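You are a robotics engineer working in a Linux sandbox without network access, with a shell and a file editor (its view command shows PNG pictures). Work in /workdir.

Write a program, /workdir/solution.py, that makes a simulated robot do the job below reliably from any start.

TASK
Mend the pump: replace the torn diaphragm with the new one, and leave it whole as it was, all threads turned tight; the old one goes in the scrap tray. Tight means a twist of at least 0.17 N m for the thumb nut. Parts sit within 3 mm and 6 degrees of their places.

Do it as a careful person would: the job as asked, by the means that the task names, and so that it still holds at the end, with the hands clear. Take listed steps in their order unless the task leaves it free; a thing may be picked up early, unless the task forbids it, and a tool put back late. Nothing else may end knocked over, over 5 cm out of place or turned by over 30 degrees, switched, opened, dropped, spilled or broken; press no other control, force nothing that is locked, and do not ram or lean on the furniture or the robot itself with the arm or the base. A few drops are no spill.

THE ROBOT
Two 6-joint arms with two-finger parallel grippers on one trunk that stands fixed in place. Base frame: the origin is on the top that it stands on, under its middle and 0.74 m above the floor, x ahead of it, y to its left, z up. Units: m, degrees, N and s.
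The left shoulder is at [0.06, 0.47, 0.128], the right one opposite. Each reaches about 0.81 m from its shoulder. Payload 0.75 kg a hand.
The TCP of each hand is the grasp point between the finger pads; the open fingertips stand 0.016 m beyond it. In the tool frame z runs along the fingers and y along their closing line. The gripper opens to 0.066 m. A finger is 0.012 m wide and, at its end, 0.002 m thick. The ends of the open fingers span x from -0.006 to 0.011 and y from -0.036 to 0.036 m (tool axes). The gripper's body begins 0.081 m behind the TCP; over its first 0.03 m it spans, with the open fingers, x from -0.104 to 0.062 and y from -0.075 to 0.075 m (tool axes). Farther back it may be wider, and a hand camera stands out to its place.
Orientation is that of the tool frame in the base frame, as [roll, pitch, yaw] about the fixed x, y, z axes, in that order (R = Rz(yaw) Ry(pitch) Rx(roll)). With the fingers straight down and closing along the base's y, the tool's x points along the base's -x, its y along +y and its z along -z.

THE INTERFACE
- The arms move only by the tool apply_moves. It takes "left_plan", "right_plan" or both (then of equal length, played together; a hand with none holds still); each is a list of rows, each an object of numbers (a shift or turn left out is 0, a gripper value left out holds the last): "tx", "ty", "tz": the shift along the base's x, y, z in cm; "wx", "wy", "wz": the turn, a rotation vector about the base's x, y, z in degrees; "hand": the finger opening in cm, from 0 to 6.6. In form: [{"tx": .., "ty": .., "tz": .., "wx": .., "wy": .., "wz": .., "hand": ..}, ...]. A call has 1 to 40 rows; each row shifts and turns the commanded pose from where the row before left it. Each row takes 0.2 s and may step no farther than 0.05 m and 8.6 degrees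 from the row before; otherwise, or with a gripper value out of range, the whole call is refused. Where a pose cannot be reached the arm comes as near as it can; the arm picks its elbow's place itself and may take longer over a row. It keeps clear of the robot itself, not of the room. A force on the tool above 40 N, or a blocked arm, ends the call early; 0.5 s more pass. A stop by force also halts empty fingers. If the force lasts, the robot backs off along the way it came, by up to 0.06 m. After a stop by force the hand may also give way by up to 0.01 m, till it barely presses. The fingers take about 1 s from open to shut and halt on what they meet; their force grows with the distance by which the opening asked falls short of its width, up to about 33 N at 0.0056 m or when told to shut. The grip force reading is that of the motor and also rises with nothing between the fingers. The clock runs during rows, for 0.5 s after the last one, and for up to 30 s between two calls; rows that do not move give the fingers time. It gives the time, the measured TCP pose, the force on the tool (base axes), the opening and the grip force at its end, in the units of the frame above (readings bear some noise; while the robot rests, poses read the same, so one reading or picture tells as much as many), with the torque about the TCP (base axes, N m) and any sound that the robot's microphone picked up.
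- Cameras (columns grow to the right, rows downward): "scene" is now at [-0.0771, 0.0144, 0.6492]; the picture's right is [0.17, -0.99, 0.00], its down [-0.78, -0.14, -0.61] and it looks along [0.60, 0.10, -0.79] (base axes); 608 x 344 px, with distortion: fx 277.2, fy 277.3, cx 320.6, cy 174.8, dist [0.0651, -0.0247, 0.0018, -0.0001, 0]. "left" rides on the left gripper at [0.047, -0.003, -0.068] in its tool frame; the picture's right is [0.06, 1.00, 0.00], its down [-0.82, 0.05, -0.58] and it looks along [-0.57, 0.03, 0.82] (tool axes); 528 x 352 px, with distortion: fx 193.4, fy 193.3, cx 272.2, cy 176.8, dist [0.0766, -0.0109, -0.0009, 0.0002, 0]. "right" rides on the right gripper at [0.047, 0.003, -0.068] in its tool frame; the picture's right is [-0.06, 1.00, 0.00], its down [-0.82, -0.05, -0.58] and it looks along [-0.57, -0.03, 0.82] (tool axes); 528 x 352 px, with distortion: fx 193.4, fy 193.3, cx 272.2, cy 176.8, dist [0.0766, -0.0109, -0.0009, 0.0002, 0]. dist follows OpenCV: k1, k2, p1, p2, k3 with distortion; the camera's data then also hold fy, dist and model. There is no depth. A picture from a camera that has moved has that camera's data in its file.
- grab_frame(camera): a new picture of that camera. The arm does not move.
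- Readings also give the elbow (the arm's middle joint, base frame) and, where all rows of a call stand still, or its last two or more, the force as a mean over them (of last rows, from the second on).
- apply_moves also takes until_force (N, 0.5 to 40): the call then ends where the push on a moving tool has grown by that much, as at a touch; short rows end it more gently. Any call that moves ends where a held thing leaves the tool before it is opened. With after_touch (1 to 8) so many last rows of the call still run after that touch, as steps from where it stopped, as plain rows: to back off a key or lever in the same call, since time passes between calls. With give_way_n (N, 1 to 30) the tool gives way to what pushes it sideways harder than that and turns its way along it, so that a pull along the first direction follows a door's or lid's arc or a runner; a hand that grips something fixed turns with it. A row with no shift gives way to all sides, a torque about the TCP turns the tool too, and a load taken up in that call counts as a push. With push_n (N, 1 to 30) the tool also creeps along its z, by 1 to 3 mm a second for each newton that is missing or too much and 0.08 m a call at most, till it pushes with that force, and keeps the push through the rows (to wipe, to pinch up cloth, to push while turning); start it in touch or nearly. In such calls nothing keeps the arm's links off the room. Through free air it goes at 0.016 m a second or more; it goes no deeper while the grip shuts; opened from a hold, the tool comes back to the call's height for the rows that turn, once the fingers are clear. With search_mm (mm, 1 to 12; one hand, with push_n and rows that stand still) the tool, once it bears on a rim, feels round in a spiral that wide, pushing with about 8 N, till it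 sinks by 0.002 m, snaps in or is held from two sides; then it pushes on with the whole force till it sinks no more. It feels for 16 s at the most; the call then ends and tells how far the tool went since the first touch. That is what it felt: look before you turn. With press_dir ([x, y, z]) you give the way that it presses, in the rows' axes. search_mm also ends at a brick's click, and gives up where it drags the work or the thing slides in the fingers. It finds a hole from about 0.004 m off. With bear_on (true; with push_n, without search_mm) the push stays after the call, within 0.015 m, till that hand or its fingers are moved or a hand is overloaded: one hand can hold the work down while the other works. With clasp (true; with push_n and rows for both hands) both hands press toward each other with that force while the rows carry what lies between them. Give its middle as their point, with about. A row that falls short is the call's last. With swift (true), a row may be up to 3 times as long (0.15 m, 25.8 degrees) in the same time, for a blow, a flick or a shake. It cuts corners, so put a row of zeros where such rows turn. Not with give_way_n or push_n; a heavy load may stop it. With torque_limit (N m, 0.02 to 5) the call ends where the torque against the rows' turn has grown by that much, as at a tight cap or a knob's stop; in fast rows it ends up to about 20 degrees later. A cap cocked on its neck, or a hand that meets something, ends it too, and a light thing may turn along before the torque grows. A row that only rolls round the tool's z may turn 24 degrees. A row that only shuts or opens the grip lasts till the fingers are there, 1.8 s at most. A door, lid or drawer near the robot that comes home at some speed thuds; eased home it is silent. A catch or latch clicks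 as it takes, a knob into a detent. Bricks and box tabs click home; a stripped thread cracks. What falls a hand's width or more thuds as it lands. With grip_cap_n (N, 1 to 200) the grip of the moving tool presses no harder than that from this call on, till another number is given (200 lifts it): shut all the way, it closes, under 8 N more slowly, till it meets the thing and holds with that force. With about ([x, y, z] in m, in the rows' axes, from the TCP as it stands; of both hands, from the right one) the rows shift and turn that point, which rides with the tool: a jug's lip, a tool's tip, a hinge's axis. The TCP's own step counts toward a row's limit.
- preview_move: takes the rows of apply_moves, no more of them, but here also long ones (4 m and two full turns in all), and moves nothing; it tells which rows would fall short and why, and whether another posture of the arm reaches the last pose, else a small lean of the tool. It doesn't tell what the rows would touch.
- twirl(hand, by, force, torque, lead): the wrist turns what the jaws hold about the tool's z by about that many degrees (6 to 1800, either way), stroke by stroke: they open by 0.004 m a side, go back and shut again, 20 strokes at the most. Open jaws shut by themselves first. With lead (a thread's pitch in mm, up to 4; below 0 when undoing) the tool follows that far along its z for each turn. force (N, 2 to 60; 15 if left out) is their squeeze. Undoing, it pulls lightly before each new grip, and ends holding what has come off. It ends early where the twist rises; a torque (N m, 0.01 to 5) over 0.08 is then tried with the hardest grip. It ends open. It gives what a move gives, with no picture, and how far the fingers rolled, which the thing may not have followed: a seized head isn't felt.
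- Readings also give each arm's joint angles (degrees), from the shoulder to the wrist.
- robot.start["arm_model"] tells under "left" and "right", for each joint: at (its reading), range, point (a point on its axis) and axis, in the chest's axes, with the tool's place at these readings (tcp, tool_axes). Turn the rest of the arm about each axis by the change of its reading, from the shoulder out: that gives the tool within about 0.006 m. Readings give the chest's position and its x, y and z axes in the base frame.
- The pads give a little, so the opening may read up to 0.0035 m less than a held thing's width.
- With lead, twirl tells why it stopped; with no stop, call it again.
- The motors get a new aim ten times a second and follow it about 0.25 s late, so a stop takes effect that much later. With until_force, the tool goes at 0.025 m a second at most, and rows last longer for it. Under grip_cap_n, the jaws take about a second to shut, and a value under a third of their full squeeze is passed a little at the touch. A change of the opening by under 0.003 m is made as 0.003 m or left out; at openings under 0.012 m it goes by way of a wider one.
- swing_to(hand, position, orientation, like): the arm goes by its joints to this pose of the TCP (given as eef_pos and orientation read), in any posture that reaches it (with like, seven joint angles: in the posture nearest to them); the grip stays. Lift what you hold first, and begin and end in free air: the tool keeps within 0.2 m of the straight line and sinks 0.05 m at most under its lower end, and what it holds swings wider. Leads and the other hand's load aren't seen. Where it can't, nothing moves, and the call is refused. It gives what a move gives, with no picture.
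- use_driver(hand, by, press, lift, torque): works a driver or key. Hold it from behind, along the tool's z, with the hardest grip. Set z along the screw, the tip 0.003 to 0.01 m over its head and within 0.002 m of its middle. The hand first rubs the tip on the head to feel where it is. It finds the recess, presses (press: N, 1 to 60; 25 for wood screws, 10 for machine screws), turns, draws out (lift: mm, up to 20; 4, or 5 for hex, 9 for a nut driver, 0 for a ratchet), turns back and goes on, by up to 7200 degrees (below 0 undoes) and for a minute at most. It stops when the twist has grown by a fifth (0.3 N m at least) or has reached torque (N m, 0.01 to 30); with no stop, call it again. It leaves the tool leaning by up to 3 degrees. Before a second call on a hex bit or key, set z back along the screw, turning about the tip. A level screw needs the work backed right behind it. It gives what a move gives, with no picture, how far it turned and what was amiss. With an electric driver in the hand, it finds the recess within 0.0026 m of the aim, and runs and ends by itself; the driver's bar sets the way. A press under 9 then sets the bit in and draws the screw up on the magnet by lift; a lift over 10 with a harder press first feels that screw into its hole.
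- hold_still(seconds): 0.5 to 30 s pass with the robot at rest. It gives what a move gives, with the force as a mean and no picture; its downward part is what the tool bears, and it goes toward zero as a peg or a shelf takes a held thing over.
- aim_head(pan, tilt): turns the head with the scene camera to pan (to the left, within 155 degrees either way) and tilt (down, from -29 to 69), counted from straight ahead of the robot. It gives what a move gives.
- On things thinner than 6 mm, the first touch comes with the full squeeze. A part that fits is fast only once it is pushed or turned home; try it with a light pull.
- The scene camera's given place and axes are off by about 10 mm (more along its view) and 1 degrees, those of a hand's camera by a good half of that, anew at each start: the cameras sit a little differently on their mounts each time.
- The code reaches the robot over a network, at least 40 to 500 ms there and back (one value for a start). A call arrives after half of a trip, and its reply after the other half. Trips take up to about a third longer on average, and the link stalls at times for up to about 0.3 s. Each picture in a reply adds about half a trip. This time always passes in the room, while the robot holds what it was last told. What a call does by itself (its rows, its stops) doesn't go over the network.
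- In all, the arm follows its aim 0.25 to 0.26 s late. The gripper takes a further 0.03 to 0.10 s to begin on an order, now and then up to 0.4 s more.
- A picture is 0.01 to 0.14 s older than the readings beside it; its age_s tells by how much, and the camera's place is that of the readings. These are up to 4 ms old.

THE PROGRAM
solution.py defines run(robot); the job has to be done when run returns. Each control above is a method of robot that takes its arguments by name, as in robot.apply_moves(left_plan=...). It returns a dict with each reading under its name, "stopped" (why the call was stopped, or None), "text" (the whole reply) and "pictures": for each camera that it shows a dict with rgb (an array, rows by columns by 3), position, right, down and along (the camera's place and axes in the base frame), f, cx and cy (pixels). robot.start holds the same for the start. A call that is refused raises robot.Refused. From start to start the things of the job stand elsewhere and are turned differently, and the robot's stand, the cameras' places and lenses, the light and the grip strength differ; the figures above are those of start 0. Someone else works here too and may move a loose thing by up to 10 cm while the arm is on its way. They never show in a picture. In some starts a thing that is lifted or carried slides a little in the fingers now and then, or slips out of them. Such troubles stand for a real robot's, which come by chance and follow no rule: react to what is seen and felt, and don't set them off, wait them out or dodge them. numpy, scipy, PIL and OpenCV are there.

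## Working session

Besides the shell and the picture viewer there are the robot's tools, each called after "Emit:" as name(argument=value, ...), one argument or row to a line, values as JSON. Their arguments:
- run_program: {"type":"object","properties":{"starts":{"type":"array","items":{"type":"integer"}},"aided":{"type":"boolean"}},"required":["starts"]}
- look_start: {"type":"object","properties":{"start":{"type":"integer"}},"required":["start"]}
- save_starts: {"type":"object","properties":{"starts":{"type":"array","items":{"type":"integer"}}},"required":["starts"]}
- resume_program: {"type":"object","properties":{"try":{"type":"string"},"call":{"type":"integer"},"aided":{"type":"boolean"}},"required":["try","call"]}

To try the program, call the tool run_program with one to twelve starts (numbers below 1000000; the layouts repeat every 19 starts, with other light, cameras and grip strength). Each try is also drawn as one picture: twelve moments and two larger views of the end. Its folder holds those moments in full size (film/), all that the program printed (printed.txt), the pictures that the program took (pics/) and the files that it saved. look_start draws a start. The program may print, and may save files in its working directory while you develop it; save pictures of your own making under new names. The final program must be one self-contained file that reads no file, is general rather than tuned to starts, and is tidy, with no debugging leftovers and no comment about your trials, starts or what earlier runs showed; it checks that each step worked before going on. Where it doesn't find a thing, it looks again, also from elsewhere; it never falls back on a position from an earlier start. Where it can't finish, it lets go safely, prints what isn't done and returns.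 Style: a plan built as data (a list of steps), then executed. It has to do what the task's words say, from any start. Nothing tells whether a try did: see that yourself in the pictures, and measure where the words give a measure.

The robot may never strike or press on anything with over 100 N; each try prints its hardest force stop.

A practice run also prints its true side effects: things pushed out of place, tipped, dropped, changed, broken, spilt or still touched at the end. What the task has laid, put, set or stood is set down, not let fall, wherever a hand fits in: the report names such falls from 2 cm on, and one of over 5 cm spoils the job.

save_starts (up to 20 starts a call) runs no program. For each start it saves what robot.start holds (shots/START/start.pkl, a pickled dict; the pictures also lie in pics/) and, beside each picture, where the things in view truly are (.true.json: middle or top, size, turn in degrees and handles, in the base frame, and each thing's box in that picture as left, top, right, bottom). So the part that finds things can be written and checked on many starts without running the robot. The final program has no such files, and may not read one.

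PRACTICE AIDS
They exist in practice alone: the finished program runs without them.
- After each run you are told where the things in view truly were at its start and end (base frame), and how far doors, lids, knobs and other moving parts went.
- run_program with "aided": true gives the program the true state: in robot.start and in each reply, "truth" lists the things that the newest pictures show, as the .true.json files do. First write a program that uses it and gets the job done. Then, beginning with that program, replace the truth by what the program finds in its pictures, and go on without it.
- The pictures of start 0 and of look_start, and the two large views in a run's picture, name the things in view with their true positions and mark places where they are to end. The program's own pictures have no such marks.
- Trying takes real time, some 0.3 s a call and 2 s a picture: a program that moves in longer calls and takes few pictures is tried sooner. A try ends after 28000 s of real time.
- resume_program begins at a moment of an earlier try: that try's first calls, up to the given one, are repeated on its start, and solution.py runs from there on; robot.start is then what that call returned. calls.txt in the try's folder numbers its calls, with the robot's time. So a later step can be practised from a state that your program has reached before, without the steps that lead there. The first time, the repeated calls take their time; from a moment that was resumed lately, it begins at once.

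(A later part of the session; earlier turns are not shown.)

Emit:
run_program(
  starts=[600,601,602,603,604,605,606,607,608,609,610,611],
  aided=true,
)

```text
start 600: the program ran to its end; ended at 2297 s after 846 calls; force stops 0; side effects: none; picture: runs/054_start600/film.png
truly, at the start (base frame, m): new diaphragm middle [0.08, -0.207, 0.006], turned -69.0 degrees; valve head middle [0.117, 0.06, 0.124], turned 45.0 degrees; thumb nut middle [0.117, 0.034, 0.146], turned 45.0 degrees; thumb nut middle [0.117, 0.086, 0.146], turned 45.0 degrees; torn diaphragm middle [0.117, 0.06, 0.104], turned 45.0 degrees; mend scrap top [0.322, 0.09, 0.004], turned 34.0 degrees; scrap tray middle [0.322, 0.09, 0.015], turned 34.0 degrees
truly, at the end (base frame, m): new diaphragm middle [0.072, 0.012, 0.026], turned 9.0 degrees; valve head middle [0.353, 0.402, 0.014], turned 149.0 degrees; thumb nut middle [0.219, 0.214, 0.009], turned -46.0 degrees; thumb nut middle [0.351, 0.261, 0.009], turned -19.0 degrees; torn diaphragm middle [0.492, 0.272, 0.027], turned 119.0 degrees; mend scrap top [0.322, 0.09, 0.004], turned 34.0 degrees
[273] scrap DROP torn diaphragm
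[277] RESULT True torn diaphragm at 272 calls 5 from [108.  56. 147.] to ([117.0, 60.0, 104.0], 0)
[305] scrap DROP torn diaphragm
[405] back: the torn diaphragm is not where it was
[430] back: the torn diaphragm does not lie as it did
[440] back: the torn diaphragm does not lie as it did
[440] RESULT False torn diaphragm at 304 calls 136 from [123.  65. 201.] to ([265.0, -26.0, 27.0], 90)
[461] fit DROP new diaphragm
[521] RESULT True new diaphragm at 460 calls 61 from [  82. -200.  110.] to ([81.0, -205.0, 6.0], 0)
[527] fit DROP new diaphragm
[630] back: the new diaphragm is not to be seen
[748] back: the new diaphragm is not to be seen
[843] back: the new diaphragm is not to be seen
[843] RESULT False new diaphragm at 526 calls 317 from [106.  57. 155.] to ([72.0, 12.0, 26.0], 146)
calls 846 real 2194 s {'aim_head': 34, 'grab_frame': 174, 'swing_to': 2, 'apply_moves': 1394, 'hold_still': 5} cpu 367

start 601: the program ran to its end; ended at 2912 s after 1441 calls; force stops 0; side effects: none; picture: runs/054_start601/film.png
truly, at the start (base frame, m): new diaphragm middle [0.1, -0.087, 0.006], turned 55.0 degrees; valve head middle [0.117, 0.06, 0.124], turned 45.0 degrees; thumb nut middle [0.117, 0.034, 0.146], turned 45.0 degrees; thumb nut middle [0.117, 0.086, 0.146], turned 45.0 degrees; torn diaphragm middle [0.117, 0.06, 0.104], turned 45.0 degrees; mend scrap top [0.354, 0.168, 0.004], turned 22.0 degrees; scrap tray middle [0.354, 0.168, 0.015], turned 22.0 degrees
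truly, at the end (base frame, m): valve head middle [0.344, 0.152, 0.03], turned 86.0 degrees; thumb nut middle [0.195, 0.222, 0.009], turned -49.0 degrees; thumb nut middle [0.322, 0.354, 0.009], turned -15.0 degrees; torn diaphragm middle [0.355, 0.167, 0.01], turned 25.0 degrees; mend scrap top [0.354, 0.168, 0.004], turned 22.0 degrees
[335] fit DROP new diaphragm
[366] RESULT True new diaphragm at 334 calls 32 from [107. -90.  55.] to ([100.0, -87.0, 6.0], 0)
[368] fit DROP new diaphragm
[404] RESULT True new diaphragm at 367 calls 37 from [107. -81.  83.] to ([101.0, -85.0, 6.0], 0)
[585] fit DROP new diaphragm
[589] RESULT True new diaphragm at 584 calls 5 from [123.  65. 183.] to ([117.0, 61.0, 104.0], 0)
[705] aside DROP new diaphragm
[709] RESULT True new diaphragm at 704 calls 5 from [124.  63. 145.] to ([117.0, 60.0, 104.0], 0)
[739] aside DROP new diaphragm
[813] back: the new diaphragm does not show where it was laid
[888] RESULT True new diaphragm at 738 calls 150 from [107. 154. 213.] to ([166.0, 181.0, 44.0], 180)
[921] fit DROP new diaphragm
[1086] RESULT True new diaphragm at 920 calls 166 from [320. 224. 163.] to ([260.0, 269.0, 47.0], 179)
[1089] fit DROP new diaphragm
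[1151] RESULT True new diaphragm at 1088 calls 63 from [383. 352. 143.] to ([387.0, 378.0, 6.0], 0)
[1211] fit DROP head
[1288] back: the head is not to be seen
[1362] back: the head is not to be seen
[1438] back: the head is not to be seen
[1438] RESULT False head at 1210 calls 228 from [296. 129. 174.] to ([344.0, 152.0, 30.0], 0)
calls 1441 real 2568 s {'aim_head': 39, 'grab_frame': 208, 'swing_to': 2, 'apply_moves': 1843, 'hold_still': 7} cpu 327

start 602: the program ran to its end; ended at 2134 s after 1310 calls; force stops 0; side effects: mend head was dropped, not set down; picture: runs/054_start602/film.png
truly, at the start (base frame, m): new diaphragm middle [0.121, -0.243, 0.006], turned -147.0 degrees; valve head middle [0.117, 0.06, 0.124], turned 45.0 degrees; thumb nut middle [0.117, 0.034, 0.146], turned 45.0 degrees; thumb nut middle [0.117, 0.086, 0.146], turned 45.0 degrees; torn diaphragm middle [0.117, 0.06, 0.104], turned 45.0 degrees; mend scrap top [0.191, 0.243, 0.004], turned 50.0 degrees; scrap tray middle [0.191, 0.243, 0.015], turned 50.0 degrees
truly, at the end (base frame, m): new diaphragm middle [0.117, 0.061, 0.104], turned -135.0 degrees; valve head middle [0.366, 0.203, 0.014], turned 1.0 degrees; thumb nut middle [0.309, 0.145, 0.009], turned 5.0 degrees; thumb nut middle [0.061, 0.184, 0.009], turned 43.0 degrees; torn diaphragm middle [0.191, 0.241, 0.01], turned 52.0 degrees; mend scrap top [0.191, 0.243, 0.004], turned 50.0 degrees; scrap tray middle [0.191, 0.243, 0.015], turned 50.0 degrees
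[116] take the first nut off: the first nut slipped out of the fingers
[314] scrap DROP torn diaphragm
[318] RESULT True torn diaphragm at 313 calls 5 from [124.  59. 172.] to ([117.0, 60.0, 104.0], 0)
[366] fit the new diaphragm does not lie as it did
[474] fit DROP head
[524] RESULT True head at 473 calls 51 from [392. 248. 134.] to ([391.0, 249.0, 14.0], 0)
[527] fit DROP head
[573] RESULT True head at 526 calls 47 from [339. 177. 139.] to ([353.0, 194.0, 14.0], 0)
[636] part DROP head
[640] RESULT True head at 635 calls 5 from [122.  60. 144.] to ([117.0, 60.0, 124.0], 0)
[665] aside DROP head
[742] back: the head does not show where it was laid
[810] RESULT True head at 664 calls 146 from [161.  68. 166.] to ([219.0, 93.0, 21.0], 164)
[815] aside DROP head
[841] RESULT True head at 814 calls 27 from [390. 259.  23.] to ([389.0, 257.0, 14.0], 0)
[843] aside DROP head
[869] RESULT True head at 842 calls 27 from [396. 257.  62.] to ([388.0, 258.0, 14.0], 0)
[1137] fit DROP new diaphragm
[1186] RESULT True new diaphragm at 1136 calls 50 from [343. 346.  89.] to ([340.0, 367.0, 6.0], 0)
[1308] set down: DROP head
calls 1310 real 1974 s {'aim_head': 19, 'grab_frame': 154, 'swing_to': 2, 'apply_moves': 1507, 'hold_still': 8} cpu 161

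start 603: the program ran to its end; ended at 2619 s after 1377 calls; force stops 0; side effects: mend head was dropped, not set down; picture: runs/054_start603/film.png
truly, at the start (base frame, m): new diaphragm middle [0.194, 0.287, 0.006], turned 51.0 degrees; valve head middle [0.131, 0.046, 0.124], turned -135.0 degrees; thumb nut middle [0.131, 0.072, 0.146], turned -135.0 degrees; thumb nut middle [0.131, 0.02, 0.146], turned -135.0 degrees; torn diaphragm middle [0.131, 0.046, 0.104], turned -135.0 degrees; mend scrap top [0.046, -0.192, 0.004], turned -158.0 degrees; repair leaflet middle [0.435, 0.112, 0.133], turned -139.0 degrees
truly, at the end (base frame, m): new diaphragm middle [0.131, 0.045, 0.104], turned 45.0 degrees; valve head middle [0.131, 0.045, 0.124], turned -135.0 degrees; thumb nut middle [0.083, 0.192, 0.009], turned 168.0 degrees; thumb nut middle [0.251, 0.186, 0.009], turned -28.0 degrees; torn diaphragm middle [0.048, -0.194, 0.01], turned 20.0 degrees; mend scrap top [0.046, -0.192, 0.004], turned -158.0 degrees
[251] aside DROP head
[277] RESULT True head at 250 calls 27 from [345. 276. 126.] to ([344.0, 269.0, 14.0], 0)
[326] scrap DROP torn diaphragm
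[371] back: the torn diaphragm does not show where it was laid
[443] RESULT True torn diaphragm at 325 calls 118 from [132.  61. 315.] to ([67.0, 134.0, 44.0], 179)
[445] scrap DROP torn diaphragm
[488] RESULT True torn diaphragm at 444 calls 44 from [368. 375.  68.] to ([354.0, 398.0, 6.0], 0)
[526] scrap DROP torn diaphragm
[556] RESULT True torn diaphragm at 525 calls 31 from [169. -70.  92.] to ([176.0, -84.0, 6.0], 0)
[700] fit DROP head
[747] RESULT True head at 699 calls 48 from [337. 254.  73.] to ([340.0, 278.0, 14.0], 0)
[750] fit DROP head
[834] RESULT True head at 749 calls 85 from [307. 177. 102.] to ([318.0, 206.0, 14.0], 0)
[883] aside DROP head
[953] RESULT True head at 882 calls 71 from [153.  52. 188.] to ([307.0, 215.0, 14.0], 0)
[997] aside DROP new diaphragm
[1001] RESULT True new diaphragm at 996 calls 5 from [133.  39. 129.] to ([131.0, 46.0, 104.0], 0)
[1029] aside DROP new diaphragm
[1097] RESULT True new diaphragm at 1028 calls 69 from [255. 115. 175.] to ([237.0, 107.0, 6.0], 0)
[1181] fit DROP head
[1213] RESULT True head at 1180 calls 33 from [349. 274.  71.] to ([341.0, 276.0, 14.0], 0)
[1216] fit DROP head
[1282] RESULT True head at 1215 calls 67 from [245. 111. 163.] to ([234.0, 118.0, 14.0], 0)
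[1285] fit DROP head
[1333] RESULT True head at 1284 calls 49 from [302. 177. 142.] to ([294.0, 180.0, 14.0], 0)
calls 1377 real 2334 s {'aim_head': 14, 'grab_frame': 196, 'swing_to': 1, 'apply_moves': 1759, 'hold_still': 11} cpu 221

start 604: the program ran to its end; ended at 2836 s after 1464 calls; force stops 0; side effects: none; picture: runs/054_start604/film.png
truly, at the start (base frame, m): new diaphragm middle [0.112, -0.061, 0.006], turned -49.0 degrees; valve head middle [0.117, 0.06, 0.124], turned 45.0 degrees; thumb nut middle [0.117, 0.034, 0.146], turned 45.0 degrees; thumb nut middle [0.117, 0.086, 0.146], turned 45.0 degrees; torn diaphragm middle [0.117, 0.06, 0.104], turned 45.0 degrees; mend scrap top [0.363, 0.161, 0.004], turned 41.0 degrees; scrap tray middle [0.363, 0.161, 0.015], turned 41.0 degrees
truly, at the end (base frame, m): new diaphragm middle [0.36, 0.464, 0.006], turned -89.0 degrees; valve head middle [0.45, 0.355, 0.014], turned 1.0 degrees; thumb nut middle [0.202, 0.213, 0.009], turned -53.0 degrees; thumb nut middle [0.311, 0.333, 0.009], turned -16.0 degrees; torn diaphragm middle [0.364, 0.159, 0.01], turned 40.0 degrees; mend scrap top [0.365, 0.162, 0.004], turned 41.0 degrees
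[293] scrap DROP torn diaphragm
[297] RESULT True torn diaphragm at 292 calls 5 from [127.  65. 126.] to ([117.0, 60.0, 104.0], 0)
[364] fit DROP new diaphragm
[403] back: the new diaphragm is not where it was
[449] back: the new diaphragm slipped out of the fingers
[512] RESULT True new diaphragm at 363 calls 149 from [126.  45. 243.] to ([209.0, -152.0, 6.0], 0)
[627] part DROP head
[631] RESULT True head at 626 calls 5 from [126.  65. 158.] to ([117.0, 60.0, 124.0], 0)
[735] fit DROP new diaphragm
[789] back: the new diaphragm does not show where it was laid
[861] RESULT True new diaphragm at 734 calls 127 from [157.  63. 190.] to ([212.0, 69.0, 16.0], 157)
[864] fit DROP new diaphragm
[926] RESULT True new diaphragm at 863 calls 63 from [366. 348. 102.] to ([365.0, 377.0, 6.0], 0)
[929] fit DROP new diaphragm
[1015] RESULT True new diaphragm at 928 calls 87 from [243. 124. 153.] to ([260.0, 126.0, 20.0], 35)
[1076] fit DROP head
[1100] RESULT True head at 1075 calls 25 from [456. 352.  55.] to ([451.0, 355.0, 14.0], 0)
[1107] fit DROP head
[1168] RESULT True head at 1106 calls 62 from [125.  62. 158.] to ([272.0, 32.0, 14.0], 0)
[1268] aside DROP new diaphragm
[1272] RESULT True new diaphragm at 1267 calls 5 from [123.  63. 155.] to ([116.0, 60.0, 104.0], 0)
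[1301] aside DROP new diaphragm
[1336] back: the new diaphragm does not show where it was laid
[1414] RESULT True new diaphragm at 1300 calls 114 from [147.  55. 179.] to ([290.0, 56.0, 44.0], 180)
[1419] aside DROP new diaphragm
[1451] RESULT True new diaphragm at 1418 calls 33 from [346. 463.   5.] to ([352.0, 461.0, 6.0], 0)
calls 1464 real 2502 s {'aim_head': 12, 'grab_frame': 208, 'swing_to': 2, 'apply_moves': 1886, 'hold_still': 11} cpu 236

start 605: the program ran to its end; ended at 2529 s after 1348 calls; force stops 0; side effects: none; picture: runs/054_start605/film.png
truly, at the start (base frame, m): new diaphragm middle [0.276, -0.174, 0.006], turned 122.0 degrees; valve head middle [0.09, -0.075, 0.124], turned 90.0 degrees; thumb nut middle [0.108, -0.094, 0.146], turned 90.0 degrees; thumb nut middle [0.071, -0.057, 0.146], turned 90.0 degrees; torn diaphragm middle [0.09, -0.075, 0.104], turned 90.0 degrees; mend scrap top [0.136, 0.101, 0.004], turned 91.0 degrees
truly, at the end (base frame, m): new diaphragm middle [0.091, -0.075, 0.104], turned 90.0 degrees; valve head middle [0.274, -0.262, 0.014], turned 31.0 degrees; thumb nut middle [0.412, -0.162, 0.009], turned 103.0 degrees; thumb nut middle [0.142, -0.213, 0.009], turned -167.0 degrees; torn diaphragm middle [0.134, 0.102, 0.01], turned 1.0 degrees; mend scrap top [0.136, 0.101, 0.004], turned 91.0 degrees
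[125] take the first nut off: the first nut slipped out of the fingers
[352] scrap DROP torn diaphragm
[420] RESULT True torn diaphragm at 351 calls 69 from [164. -26. 152.] to ([174.0, -25.0, 12.0], 11)
[423] scrap DROP torn diaphragm
[451] RESULT True torn diaphragm at 422 calls 29 from [259. -29. 111.] to ([253.0, -39.0, 6.0], 0)
[486] scrap DROP torn diaphragm
[515] RESULT True torn diaphragm at 485 calls 30 from [285.  20. 171.] to ([278.0, 14.0, 6.0], 0)
[532] scrap the torn diaphragm does not lie as it did
[679] fit DROP head
[781] back: the head did not come to rest as expected
[815] RESULT True head at 678 calls 137 from [ 222. -165.  193.] to ([215.0, -163.0, 27.0], 90)
[870] aside DROP head
[936] RESULT True head at 869 calls 67 from [106. -90. 233.] to ([286.0, -141.0, 27.0], 90)
[939] aside DROP head
[972] RESULT True head at 938 calls 34 from [ 292. -261.   96.] to ([292.0, -260.0, 14.0], 0)
[974] aside DROP head
[1002] RESULT True head at 973 calls 29 from [ 294. -260.  126.] to ([295.0, -263.0, 14.0], 0)
[1046] aside DROP new diaphragm
[1086] RESULT True new diaphragm at 1045 calls 41 from [204. -99. 160.] to ([197.0, -87.0, 6.0], 0)
[1197] fit the head slipped out of the fingers
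[1301] aside the head slipped out of the fingers
calls 1348 real 2212 s {'aim_head': 13, 'grab_frame': 192, 'swing_to': 4, 'apply_moves': 1715, 'hold_still': 9} cpu 160

start 606: the program ran to its end; ended at 2240 s after 1136 calls; force stops 0; side effects: mend head was dropped, not set down; picture: runs/054_start606/film.png
truly, at the start (base frame, m): new diaphragm middle [0.159, -0.031, 0.006], turned -47.0 degrees; valve head middle [0.36, -0.075, 0.124], turned -90.0 degrees; thumb nut middle [0.342, -0.056, 0.146], turned -90.0 degrees; thumb nut middle [0.379, -0.093, 0.146], turned -90.0 degrees; torn diaphragm middle [0.36, -0.075, 0.104], turned -90.0 degrees; mend scrap top [0.254, -0.308, 0.004], turned -110.0 degrees; scrap tray middle [0.254, -0.308, 0.015], turned -110.0 degrees; spare switch box middle [0.51, 0.693, 0.016], turned -92.0 degrees; spare switch box middle [0.598, 0.693, 0.016], turned -90.0 degrees; spare switch box middle [0.51, 0.759, 0.016], turned -86.0 degrees; spare switch box middle [0.598, 0.759, 0.016], turned -94.0 degrees
truly, at the end (base frame, m): new diaphragm middle [0.36, -0.075, 0.104], turned -90.0 degrees; valve head middle [0.249, -0.127, 0.019], turned -90.0 degrees; thumb nut middle [0.247, -0.169, 0.009], turned -83.0 degrees; thumb nut middle [0.456, -0.251, 0.009], turned 136.0 degrees; torn diaphragm middle [0.255, -0.308, 0.01], turned -19.0 degrees; mend scrap top [0.254, -0.308, 0.004], turned -110.0 degrees; scrap tray middle [0.254, -0.308, 0.015], turned -110.0 degrees
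[336] scrap DROP torn diaphragm
[340] RESULT True torn diaphragm at 335 calls 5 from [358. -72. 174.] to ([360.0, -75.0, 104.0], 0)
[364] scrap DROP torn diaphragm
[368] RESULT True torn diaphragm at 363 calls 5 from [359. -71. 146.] to ([360.0, -75.0, 104.0], 0)
[426] fit DROP new diaphragm
[468] RESULT True new diaphragm at 425 calls 43 from [361. -70. 171.] to ([106.0, -81.0, 6.0], 0)
[535] fit DROP head
[562] RESULT True head at 534 calls 28 from [ 120. -174.  185.] to ([113.0, -180.0, 14.0], 0)
[565] fit DROP head
[616] RESULT True head at 564 calls 52 from [ 145. -145.  235.] to ([123.0, -167.0, 14.0], 0)
[667] part DROP head
[671] RESULT True head at 666 calls 5 from [360. -67. 154.] to ([361.0, -75.0, 124.0], 0)
[692] aside DROP head
[717] RESULT True head at 691 calls 26 from [ 215. -109.  241.] to ([210.0, -98.0, 14.0], 0)
[791] fit DROP new diaphragm
[813] RESULT True new diaphragm at 790 calls 23 from [ 426. -389.  260.] to ([436.0, -384.0, 6.0], 0)
[816] fit DROP new diaphragm
[845] RESULT True new diaphragm at 815 calls 30 from [ 412. -163.  199.] to ([417.0, -188.0, 6.0], 0)
[896] fit DROP head
[980] back: the head is not to be seen
[1061] back: the head is not to be seen
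[1133] back: the head is not to be seen
[1133] RESULT False head at 895 calls 238 from [270. -80. 206.] to ([249.0, -127.0, 19.0], 10)
calls 1136 real 2043 s {'aim_head': 34, 'grab_frame': 175, 'swing_to': 1, 'apply_moves': 1422, 'hold_still': 9} cpu 240

start 607: the program ran to its end; ended at 1313 s after 620 calls; force stops 1, the hardest at 53 N; side effects: none; picture: runs/054_start607/film.png
truly, at the start (base frame, m): new diaphragm middle [0.233, -0.119, 0.006], turned -122.0 degrees; valve head middle [0.117, 0.06, 0.124], turned 45.0 degrees; thumb nut middle [0.117, 0.034, 0.146], turned 45.0 degrees; thumb nut middle [0.117, 0.086, 0.146], turned 45.0 degrees; torn diaphragm middle [0.117, 0.06, 0.104], turned 45.0 degrees; mend scrap top [0.383, 0.136, 0.004], turned 68.0 degrees; scrap tray middle [0.383, 0.136, 0.015], turned 68.0 degrees
truly, at the end (base frame, m): new diaphragm middle [0.126, 0.058, 0.136], turned -157.0 degrees; valve head middle [0.492, 0.324, 0.014], turned 1.0 degrees; thumb nut middle [0.234, 0.222, 0.009], turned -41.0 degrees; thumb nut middle [0.321, 0.324, 0.009], turned -18.0 degrees; torn diaphragm middle [0.383, 0.135, 0.01], turned 67.0 degrees; mend scrap top [0.383, 0.136, 0.004], turned 68.0 degrees
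[233] aside DROP head
[326] RESULT True head at 232 calls 94 from [429. 249.  74.] to ([449.0, 272.0, 14.0], 180)
[427] fit DROP new diaphragm
[471] back: the new diaphragm does not lie as it did
[496] RESULT True new diaphragm at 426 calls 70 from [275.  -9.  77.] to ([292.0, -2.0, 6.0], 0)
[500] fit DROP new diaphragm
[545] back: the new diaphragm is not where it was
[571] back: the left arm was stopped: stopped in row 6 (left hand): the force on the tool passed its limit at 53 N (the readings are from after the stop); the commanded pose is now the measured one
[617] back: the new diaphragm is not where it was
[617] RESULT False new diaphragm at 499 calls 118 from [114.  57. 239.] to ([124.0, 58.0, 150.0], 13)
calls 620 real 1199 s {'aim_head': 11, 'grab_frame': 88, 'swing_to': 2, 'apply_moves': 868, 'hold_still': 3} cpu 149

start 608: the program ran to its end; ended at 2245 s after 1321 calls; force stops 0; side effects: none; picture: runs/054_start608/film.png
truly, at the start (base frame, m): new diaphragm middle [0.237, -0.078, 0.006], turned 163.0 degrees; valve head middle [0.152, 0.095, 0.124], turned 45.0 degrees; thumb nut middle [0.152, 0.069, 0.146], turned 45.0 degrees; thumb nut middle [0.152, 0.122, 0.146], turned 45.0 degrees; torn diaphragm middle [0.152, 0.095, 0.104], turned 45.0 degrees; mend scrap top [0.401, 0.158, 0.004], turned 76.0 degrees; scrap tray middle [0.401, 0.158, 0.015], turned 76.0 degrees
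truly, at the end (base frame, m): new diaphragm middle [0.152, 0.095, 0.104], turned -135.0 degrees; valve head middle [0.373, 0.349, 0.014], turned 150.0 degrees; thumb nut middle [0.263, 0.269, 0.009], turned -26.0 degrees; thumb nut middle [0.074, 0.209, 0.009], turned 12.0 degrees; torn diaphragm middle [0.403, 0.157, 0.01], turned -15.0 degrees; mend scrap top [0.402, 0.156, 0.004], turned 76.0 degrees
[238] aside DROP head
[264] RESULT True head at 237 calls 27 from [371. 332.  83.] to ([362.0, 309.0, 14.0], 0)
[308] scrap DROP torn diaphragm
[331] RESULT True torn diaphragm at 307 calls 24 from [302. 144. 147.] to ([291.0, 146.0, 6.0], 0)
[366] fit DROP new diaphragm
[392] RESULT True new diaphragm at 365 calls 27 from [240. -73.  45.] to ([236.0, -77.0, 6.0], 0)
[394] fit DROP new diaphragm
[423] RESULT True new diaphragm at 393 calls 30 from [233. -55. 124.] to ([235.0, -71.0, 6.0], 0)
[425] fit the new diaphragm slipped out of the fingers
[499] fit the head slipped out of the fingers
[529] fit DROP head
[633] RESULT True head at 528 calls 105 from [313. 212. 149.] to ([276.0, 167.0, 51.0], 180)
[638] fit the head does not sit well in the fingers
[730] aside DROP head
[824] back: the head slipped out of the fingers
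[909] back: the head did not come to rest as expected
[946] RESULT True head at 729 calls 217 from [343. 270. 144.] to ([276.0, 156.0, 50.0], 179)
[1021] fit DROP new diaphragm
[1045] RESULT True new diaphragm at 1020 calls 25 from [349. 479.  82.] to ([346.0, 480.0, 6.0], 0)
[1048] fit DROP new diaphragm
[1107] RESULT True new diaphragm at 1047 calls 60 from [324. 244. 140.] to ([331.0, 259.0, 6.0], 0)
[1109] fit DROP new diaphragm
[1133] RESULT True new diaphragm at 1108 calls 25 from [337. 258.  74.] to ([331.0, 258.0, 6.0], 0)
[1196] fit DROP head
[1222] RESULT True head at 1195 calls 27 from [398. 349.  78.] to ([394.0, 349.0, 14.0], 0)
[1281] aside DROP head
[1307] RESULT True head at 1280 calls 27 from [370. 334.  79.] to ([364.0, 312.0, 14.0], 0)
calls 1321 real 2090 s {'aim_head': 17, 'grab_frame': 179, 'swing_to': 3, 'apply_moves': 1558, 'hold_still': 10} cpu 184

start 609: the program ran to its end; ended at 2587 s after 1311 calls; force stops 0; side effects: none; picture: runs/054_start609/film.png
truly, at the start (base frame, m): new diaphragm middle [0.266, -0.128, 0.006], turned -29.0 degrees; valve head middle [0.152, 0.095, 0.124], turned 45.0 degrees; thumb nut middle [0.152, 0.069, 0.146], turned 45.0 degrees; thumb nut middle [0.152, 0.122, 0.146], turned 45.0 degrees; torn diaphragm middle [0.152, 0.095, 0.104], turned 45.0 degrees; mend scrap top [0.18, 0.277, 0.004], turned 15.0 degrees; scrap tray middle [0.18, 0.277, 0.015], turned 15.0 degrees
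truly, at the end (base frame, m): new diaphragm middle [0.508, 0.315, 0.006], turned 91.0 degrees; valve head middle [0.353, 0.417, 0.014], turned 151.0 degrees; thumb nut middle [0.347, 0.135, 0.009], turned -19.0 degrees; thumb nut middle [0.376, 0.276, 0.009], turned 158.0 degrees; torn diaphragm middle [0.179, 0.275, 0.01], turned 16.0 degrees; mend scrap top [0.18, 0.278, 0.004], turned 15.0 degrees; scrap tray middle [0.18, 0.278, 0.015], turned 15.0 degrees
[196] take the second nut off: the second nut slipped out of the fingers
[340] fit DROP new diaphragm
[369] RESULT True new diaphragm at 339 calls 30 from [247.   2.  24.] to ([251.0, -1.0, 6.0], 0)
[372] fit DROP new diaphragm
[447] back: the new diaphragm does not show where it was laid
[510] RESULT True new diaphragm at 371 calls 139 from [156.  93. 232.] to ([294.0, 226.0, 6.0], 180)
[580] fit the head does not lie as it did
[660] part DROP head
[664] RESULT True head at 659 calls 5 from [157.  87. 171.] to ([152.0, 95.0, 124.0], 0)
[685] part DROP head
[689] RESULT True head at 684 calls 5 from [155.  91. 169.] to ([152.0, 95.0, 124.0], 0)
[785] fit DROP new diaphragm
[815] RESULT True new diaphragm at 784 calls 31 from [509. 314.  41.] to ([504.0, 320.0, 6.0], 0)
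[819] fit DROP new diaphragm
[940] back: the new diaphragm is not to be seen
[944] RESULT True new diaphragm at 818 calls 126 from [154.  91. 186.] to ([158.0, 94.0, 150.0], 12)
[973] fit DROP head
[1024] RESULT True head at 972 calls 52 from [355. 409. 120.] to ([354.0, 421.0, 14.0], 0)
[1026] fit DROP head
[1061] RESULT True head at 1025 calls 36 from [360. 423.  70.] to ([354.0, 419.0, 14.0], 0)
[1064] fit DROP head
[1107] RESULT True head at 1063 calls 44 from [313. 231. 156.] to ([310.0, 240.0, 14.0], 0)
[1202] aside DROP new diaphragm
[1206] RESULT True new diaphragm at 1201 calls 5 from [152.  88. 181.] to ([152.0, 95.0, 104.0], 0)
[1235] aside DROP new diaphragm
[1269] RESULT True new diaphragm at 1234 calls 35 from [301. 114. 152.] to ([278.0, 107.0, 6.0], 0)
[1272] aside DROP new diaphragm
[1297] RESULT True new diaphragm at 1271 calls 26 from [498. 292.  58.] to ([496.0, 293.0, 6.0], 0)
calls 1311 real 2370 s {'aim_head': 20, 'grab_frame': 208, 'swing_to': 2, 'apply_moves': 1707, 'hold_still': 12} cpu 255

start 610: the program ran to its end; ended at 2164 s after 1363 calls; force stops 0; side effects: none; picture: runs/054_start610/film.png
truly, at the start (base frame, m): new diaphragm middle [0.284, -0.072, 0.006], turned 11.0 degrees; valve head middle [0.152, 0.095, 0.124], turned 45.0 degrees; thumb nut middle [0.152, 0.069, 0.146], turned 45.0 degrees; thumb nut middle [0.152, 0.122, 0.146], turned 45.0 degrees; torn diaphragm middle [0.152, 0.095, 0.104], turned 45.0 degrees; mend scrap top [0.365, 0.251, 0.004], turned 26.0 degrees; scrap tray middle [0.365, 0.251, 0.015], turned 26.0 degrees
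truly, at the end (base frame, m): new diaphragm middle [0.152, 0.095, 0.104], turned -135.0 degrees; valve head middle [0.152, 0.095, 0.124], turned 45.0 degrees; thumb nut middle [0.356, 0.116, 0.009], turned -17.0 degrees; thumb nut middle [0.223, 0.255, 0.009], turned 3.0 degrees; torn diaphragm middle [0.364, 0.248, 0.01], turned 27.0 degrees; mend scrap top [0.365, 0.251, 0.004], turned 26.0 degrees; scrap tray middle [0.365, 0.251, 0.015], turned 26.0 degrees
[246] aside DROP head
[281] back: the head slipped out of the fingers
[310] RESULT True head at 245 calls 65 from [272. 175. 152.] to ([221.0, 166.0, 20.0], 15)
[312] aside DROP head
[356] RESULT True head at 311 calls 45 from [262. 206.  82.] to ([238.0, 180.0, 14.0], 0)
[401] scrap DROP torn diaphragm
[405] RESULT True torn diaphragm at 400 calls 5 from [161.  98. 133.] to ([152.0, 95.0, 104.0], 0)
[470] fit DROP new diaphragm
[497] RESULT True new diaphragm at 469 calls 28 from [247. -27.  89.] to ([251.0, -28.0, 6.0], 0)
[606] aside DROP head
[661] back: the head does not lie as it did
[720] RESULT True head at 605 calls 115 from [350. 359.  99.] to ([323.0, 386.0, 14.0], 180)
[796] fit DROP new diaphragm
[819] RESULT True new diaphragm at 795 calls 24 from [497. 402.  38.] to ([493.0, 405.0, 6.0], 0)
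[894] fit DROP head
[1015] RESULT True head at 893 calls 122 from [270. 179. 163.] to ([216.0, 198.0, 14.0], 180)
[1126] aside DROP new diaphragm
[1130] RESULT True new diaphragm at 1125 calls 5 from [158. 101. 181.] to ([153.0, 96.0, 104.0], 0)
[1190] fit DROP new diaphragm
[1251] RESULT True new diaphragm at 1189 calls 62 from [157. 102. 166.] to ([345.0, 11.0, 6.0], 0)
[1303] fit the head slipped out of the fingers
calls 1363 real 1964 s {'aim_head': 12, 'grab_frame': 154, 'swing_to': 2, 'apply_moves': 1544, 'hold_still': 9} cpu 150

start 611: the program ran to its end; ended at 2852 s after 1191 calls; force stops 0; side effects: none; picture: runs/054_start611/film.png
truly, at the start (base frame, m): new diaphragm middle [0.104, 0.146, 0.006], turned 156.0 degrees; valve head middle [0.131, 0.046, 0.124], turned -135.0 degrees; thumb nut middle [0.131, 0.072, 0.146], turned -135.0 degrees; thumb nut middle [0.131, 0.02, 0.146], turned -135.0 degrees; torn diaphragm middle [0.131, 0.046, 0.104], turned -135.0 degrees; mend scrap top [0.084, -0.127, 0.004], turned -164.0 degrees; repair leaflet middle [0.441, 0.163, 0.133], turned -149.0 degrees; scrap tray middle [0.084, -0.127, 0.015], turned -164.0 degrees
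truly, at the end (base frame, m): new diaphragm middle [0.08, -0.028, 0.015], turned -159.0 degrees; valve head middle [-0.025, 0.19, 0.014], turned -120.0 degrees; thumb nut middle [0.214, 0.24, 0.009], turned -75.0 degrees; thumb nut middle [0.326, 0.319, 0.009], turned -173.0 degrees; torn diaphragm middle [0.23, -0.085, 0.006], turned 29.0 degrees; mend scrap top [0.084, -0.128, 0.004], turned -165.0 degrees; repair leaflet middle [0.441, 0.163, 0.133], turned -149.0 degrees
[329] scrap DROP torn diaphragm
[563] back: the torn diaphragm could not be brought into the left hand
[791] back: the torn diaphragm could not be brought into the left hand
[1032] back: the torn diaphragm could not be brought into the left hand
[1032] RESULT False torn diaphragm at 328 calls 704 from [  90. -124.   57.] to ([104.0, -129.0, 10.0], 0)
[1066] fit DROP new diaphragm
[1117] back: the fingers stopped short on the way down
[1152] back: the fingers stopped short on the way down
[1185] back: the fingers stopped short on the way down
[1185] RESULT False new diaphragm at 1065 calls 120 from [131.  45. 170.] to ([80.0, -28.0, 15.0], 14)
calls 1191 real 2508 s {'aim_head': 11, 'grab_frame': 154, 'swing_to': 2, 'apply_moves': 1811, 'hold_still': 2} cpu 347
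```

```bash
cd /workdir; cat runs/054_start603/printed.txt | tail -5; ls runs/054_start603; awk '$1>=1283' runs/054_start603/trace.txt | cut -c1-220 | grep -v 'search\|fit#' | tail -70; cat dev/off.py
```

```text
[1216] fit DROP head
[1282] RESULT True head at 1215 calls 67 from [245. 111. 163.] to ([234.0, 118.0, 14.0], 0)
[1285] fit DROP head
[1333] RESULT True head at 1284 calls 49 from [302. 177. 142.] to ([294.0, 180.0, 14.0], 0)
calls 1377 real 2334 s {'aim_head': 14, 'grab_frame': 196, 'swing_to': 1, 'apply_moves': 1759, 'hold_still': 11} cpu 221
calls.txt
film
film.png
pics
printed.txt
rec.pkl
snaps.pkl
solution.py
trace.txt
1284    SOUND ['heard: thud']
1285 !! fit DROP head
1285 STEP back
1285 > recover
1286 > find head [120.   40.7 187.4] y-133.9 l2.8
1286     route left [array([130.,  72., 246.])]
1288     seated head False None
1288     route left [array([105.,  48., 216.])]
1290     seated head False None
1290     route left [array([124.,  25., 195.])]
1292     seated head False None
1292 > sight left head
1292     route left [array([128.,  98., 210.]), array([128.,  98., 106.])]
1295     route left [array([129.,  98., 260.]), array([183.,  44., 140.]), array([183.,  44., 106.])]
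1299     route left [array([184.,  43., 210.]), array([109.,  42., 210.]), array([109.,  42., 166.])]
1303     route left [array([107.,  42., 210.]), array([302., 479., 331.])]
1307 > sight left head
1307     route left [array([280., 244., 106.])]
1309     track head [292.6 173.1  -0.8] y-32.4 l0.9 [5.21, 4.89]
1309     route left [array([252., 151., 106.])]
1311     track head [292.2 173.6  -0.6] y-32.5 l0.7 [5.32, 4.95]
1311     confirm head True
1311 > fetch head left
1311 > take_up head left
1311 > sight left head
1311     route left [array([271., 228., 106.])]
1313     track head [292.4 173.3  -0.7] y-32.7 l1.0 [5.21, 4.87]
1313     route left [array([252., 151., 106.])]
1315     track head [292.2 173.6  -0.4] y-32.8 l0.8 [5.36, 5.0]
1315     confirm head True
1315     route left [array([252., 150., 140.]), array([296., 181.,  68.])]
1320     track head [292.2 173.6  -0.2] y-32.8 l0.9 [5.41, 4.68]
1321     settle [ 0.3 -0.9  0.1  0.   0.1  0.2]
1329     lower [ 0.1  0.8  0.4  0.2 -0.1  0. ] F[-1.1  1.4  2. ]
1329     settle [ 0.1  0.8  0.4  0.2 -0.1  0. ]
1330     track head [292.1 173.6  -0.1] y-32.7 l0.9 [5.37, 4.37]
1330 > shut_on left head
1333     grip [   2.5    0.1   27.1   -1.8   -0.4 -179.9] gap 0.0534 square True world [292.5 175.5  39.6] y-33.4 l1.1
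1333 !! RESULT True head at 1284 calls 49 from [302. 177. 142.] to ([294.0, 180.0, 14.0], 0)
1333 > fit head
1333 > fetch head left
1333     route left [array([250., 238., 220.]), array([134.,  43., 210.]), array([134.,  43., 189.])]
1339     grip [  2.4   0.2  27.2   1.4   0.6 180. ] gap 0.0534 square True world [124.2  40.7 165.9] y-135.3 l0.8
1346     settle [ 0.5  0.4 -0.3 -0.1  0.1  0. ]
1347     grip [  2.4   0.2  27.2   1.4   0.6 179.9] gap 0.0534 square True world [124.4  41.4 150. ] y-135.7 l0.5
1348     settle [ 0.1 -0.2 -0.2 -0.2 -0.4  0. ]
1355     lower [ 0.3 -0.5 28.8 -0.6 -0.2  0. ] F[ 0.5  0.7 17.5]
1356     grip [  2.3   0.2  27.1   0.7   0.6 180. ] gap 0.0534 square True world [124.9  40.5 132.2] y-135.7 l1.2
1359     lower [ 0.5 -0.2 28.6 -0.4 -0.1  0. ] F[-0.2 -1.5 13.2]
1360     grip [  2.2   0.2  27.    0.3   0.6 180. ] gap 0.0534 square True world [125.1  40.8 131.9] y-135.7 l0.9
1370     lower [ 0.8  0.5  3.9 -0.1  0.   0. ] F[ 1.1  1.5 16.2]
1371     grip [  2.3   0.2  27.    0.7   0.7 179.9] gap 0.0534 square True world [124.   40.5 107.2] y-135.7 l0.4
1373 > check_seat head
1374     seated head True [  0.   0. 110.]
1374 STEP set down
1374 > recover
1376 STEP rest
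1376     route left [array([302., 479., 331.])]
# offline access to a run's pictures with the present code
import os,pickle,numpy as np,cv2; os.environ['REPLAY']='1'
exec(compile(open('/workdir/dev/pump.py').read()+open('/workdir/dev/tail.py').read(),'sol','exec'))
class Run:
    def __init__(s,run):
        d=f'/workdir/runs/{run}/'; s.start,s.L=pickle.load(open(d+'rec.pkl','rb')); s.snaps,s.free=pickle.load(open(d+'snaps.pkl','rb')); s.Refused=KeyError
        s.job=Job(s); s.job.free=s.free; s.looks=sorted(n for k,n in s.snaps if k=='look')
    def grab_frame(s,camera): return s.L[s.n-1][2]
    def at(s,n):
        s.n=n; _restore(s.job,s.snaps['look',n]); arm=s.job.arms[s.L[n-1][1]['camera']=='right']; return arm,arm.look()
    def truth(s,name): return [t for t in s.L[s.n-1][2].get('truth') or [] if name in t['name']]
def draw(view,shape,pose,covers=(),z=4,img=None,col=(255,0,255)):
    img=cv2.resize(view.picture['rgb'][...,::-1],None,fx=z,fy=z,interpolation=cv2.INTER_CUBIC) if img is None else img
    for p in visible_edges(view,shape,pose,covers)[1]: cv2.circle(img,tuple(np.rint((p+.5)*z-.5).astype(int).tolist()),1,col,-1)
    return img
def crop(img,c,r,z=4):
    x,y=np.rint(np.array(c)*z).astype(int); return cv2.getRectSubPix(img,(2*r*z,2*r*z),(float(x),float(y)))
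def grid(ims,cols,name):
    ims=ims+[ims[0]*0]*(-len(ims)%cols); cv2.imwrite('/workdir/pics/'+name,np.vstack([np.hstack(ims[i:i+cols]) for i in range(0,len(ims),cols)]))
def flush():
    _print('\n'.join(_OUT)); _OUT.clear()
print=_print
```

```bash
cd /workdir; awk '$1>=326 && $1<=480' runs/054_start611/trace.txt | cut -c1-200 | grep -v 'search\|fit#\|settle' | head -130
```

```text
 327     grip [ 1.8  0.1 17.2 -0.2  0.5 90.5] gap 0.0534 square True world [ 228.8 -188.6  184.1] y-30.6 l0.6
 327     route right [array([  84., -128.,   70.])]
 329 !! scrap DROP torn diaphragm
 329 STEP back
 329 > recover
 330 > find torn diaphragm [  73.7 -127.4   54.7] y-162.1 l0.2
 330 > sight right torn diaphragm
 330     route right [array([  81., -180.,  108.])]
 332     track torn diaphragm [  95.7 -124.     5.1] y36.9 l1.5 [2.12, 0.06]
 332     route right [array([ 158., -123.,  108.])]
 334     track torn diaphragm [  94.  -124.6    5.1] y35.9 l1.5 [2.44, 0.05]
 334     confirm torn diaphragm True
 334 > fetch torn diaphragm left
 334 > take_up torn diaphragm left
 334 > sight right torn diaphragm
 334     route right [array([ 103., -178.,  109.])]
 336     track torn diaphragm [  93.9 -124.6    5.2] y35.2 l1.6 [2.2, 0.04]
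 336     route right [array([  48., -121.,  108.])]
 338     track torn diaphragm [  94.1 -125.6    4.9] y35.4 l1.6 [1.6, 0.07]
 338     confirm torn diaphragm True
 338     route right [array([ 104., -121.,   68.])]
 341     track torn diaphragm [  94.2 -125.7    5. ] y35.5 l1.5 [2.36, 0.06]
 348     lower [0.9 2.  1.3 0.3 0.  0. ] F[-0.7 -4.3  1.5]
 355     track torn diaphragm [  94.5 -125.7    4.7] y35.5 l1.4 [1.55, 0.06]
 355 > shut_on right torn diaphragm
 358     grip [ 1.5  0.1 18.8 -0.5 -0.6  0.2] gap 0.0534 square True world [  95.  -124.7   45.1] y35.8 l1.5
 358 > lay_down right left
 358     route right [array([ 104., -120.,  140.]), array([227., -81.,  62.])]
 361     grip [ 1.5  0.2 18.9 -1.2 -0.4  0.1] gap 0.0534 square True world [219.9 -82.2  45. ] y-150.0 l1.1
 361     covered green 0.000
 361 > set_down right
 367     lower [ 0.1 -0.8 12.3  0.2  0.1  0.1] F[-2.2 -3.8 17. ]
 370     track torn diaphragm [219.1 -81.   -0.2] y-149.5 l0.0 [2.89, 0.04]
 370 > take_up torn diaphragm left
 370 > sight left torn diaphragm
 370     route right [array([ 178., -194.,  220.]), array([ 304., -479.,  334.])]
 372     route left [array([147.,  54., 330.]), array([169., -50., 140.]), array([169., -50., 110.])]
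 376     track torn diaphragm [235.8 -87.    0.1] y29.5 l0.0 [1.04, 0.06]
 376 > sight right torn diaphragm
 376     route left [array([170., -51., 140.]), array([148.,  53., 330.]), array([296., 468., 334.])]
 379     route right [array([ 208., -209.,  220.]), array([ 245., -143.,  109.])]
 382     track torn diaphragm [219.6 -79.8  -0.4] y30.6 l0.0 [2.31, 0.04]
 382     route right [array([ 244., -145.,  105.]), array([227., -80.,  62.])]
 386     track torn diaphragm [219.5 -80.8   0. ] y30.6 l0.1 [2.9, 0.05]
 395     lower [ 0.4 -0.3 -0.  -0.2 -0.1 -0.1] F[-0.3 -0.7  1.4]
 396     track torn diaphragm [219.3 -81.    0.1] y30.6 l0.2 [2.8, 0.07]
 396 > shut_on right torn diaphragm
 399     grip [  1.4  -0.1  18.4   0.9  -0.5 179.9] gap 0.0534 square True world [219.7 -80.8  41.1] y30.8 l0.4
 399 > lay_down right left
 399     route right [array([228., -80.,  62.])]
 401     grip [  1.5  -0.1  18.3   1.   -0.7 180. ] gap 0.0534 square True world [219.3 -81.2  43.3] y29.7 l0.3
 401     covered green 0.000
 401 > set_down right
 406     lower [ 0.7  0.5 12.5  0.1 -0.1 -0.1] F[-1.  -3.7 16.3]
 409     track torn diaphragm [220.3 -79.8  -0.4] y30.2 l0.0 [2.99, 0.04]
 409 > take_up torn diaphragm left
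 409 > sight left torn diaphragm
 409     route right [array([ 178., -194.,  220.]), array([ 305., -479.,  334.])]
 411     route left [array([148.,  55., 330.]), array([170., -49., 140.]), array([170., -49., 110.])]
 415     track torn diaphragm [237.1 -85.2   0.1] y28.3 l0.0 [1.02, 0.07]
 415 > sight right torn diaphragm
 415     route left [array([172., -48., 140.]), array([150.,  55., 330.]), array([296., 467., 334.])]
 418     route right [array([ 208., -209.,  220.]), array([ 246., -141.,  108.])]
 421     track torn diaphragm [220.7 -79.3   0. ] y30.2 l0.0 [2.12, 0.05]
 421     route right [array([ 248., -139.,  108.]), array([228., -80.,  62.])]
 425     track torn diaphragm [220.5 -79.7   0.1] y30.3 l0.0 [2.74, 0.06]
 433     lower [-0.4  0.2 -0.9  0.1 -0.2 -0. ] F[-0.5 -0.8  1.9]
 434     track torn diaphragm [220.6 -79.5   0.2] y30.2 l0.1 [2.73, 0.09]
 434 > shut_on right torn diaphragm
 437     grip [   2.5   -0.    17.6   -0.4    0.1 -179.8] gap 0.0534 square True world [221.4 -79.6  40.7] y30.3 l0.4
 437 > lay_down right left
 437     route right [array([227., -81.,  61.])]
 439     grip [   2.6   -0.    17.5   -0.6    0.2 -179.7] gap 0.0534 square True world [219.9 -79.8  46.1] y29.6 l0.6
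 439     covered green 0.000
 439 > set_down right
 444     lower [ 0.8  1.  12.7  0.4 -0.1 -0.1] F[ 0.  -1.7 11.9]
 447     track torn diaphragm [220.5 -79.1  -0.2] y30.1 l0.0 [2.57, 0.05]
 447 > take_up torn diaphragm left
 447 > sight left torn diaphragm
 447     route right [array([ 178., -194.,  220.]), array([ 305., -479.,  334.])]
 449     route left [array([148.,  56., 330.]), array([170., -48., 140.]), array([170., -48., 110.])]
 453     track torn diaphragm [237.  -84.3   0.4] y29.2 l0.0 [1.07, 0.04]
 453 > sight right torn diaphragm
 453     route left [array([170., -48., 140.]), array([148.,  56., 330.]), array([296., 467., 334.])]
 456     route right [array([ 207., -209.,  220.]), array([ 246., -140.,  108.])]
 459     track torn diaphragm [220.8 -78.7  -0. ] y30.1 l0.0 [2.5, 0.05]
 459     route right [array([ 248., -141.,  104.]), array([228., -79.,  62.])]
 463     track torn diaphragm [220.7 -79.    0.1] y30.0 l0.0 [2.84, 0.07]
 469     lower [-0.4  0.4  0.8 -0.1  0.2  0. ] F[-2.2 -3.1  0.7]
 470     track torn diaphragm [220.7 -79.    0.3] y30.0 l0.1 [2.84, 0.06]
 470 > shut_on right torn diaphragm
 473     grip [   1.3   -0.    19.9    0.7    0.  -179.8] gap 0.0534 square True world [221.4 -75.7  41. ] y29.8 l0.4
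 473 > lay_down right left
 473     route right [array([227., -80.,  63.])]
 475     grip [   0.8   -0.1   20.1   -0.5    0.  -179.8] gap 0.0534 square True world [220.4 -79.5  44.7] y29.7 l1.0
 475     covered green 0.000
 475 > set_down right
 480     lower [ 0.  -0.7 12.4 -0.  -0.   0.1] F[-2.8 -2.6 17.9]
```

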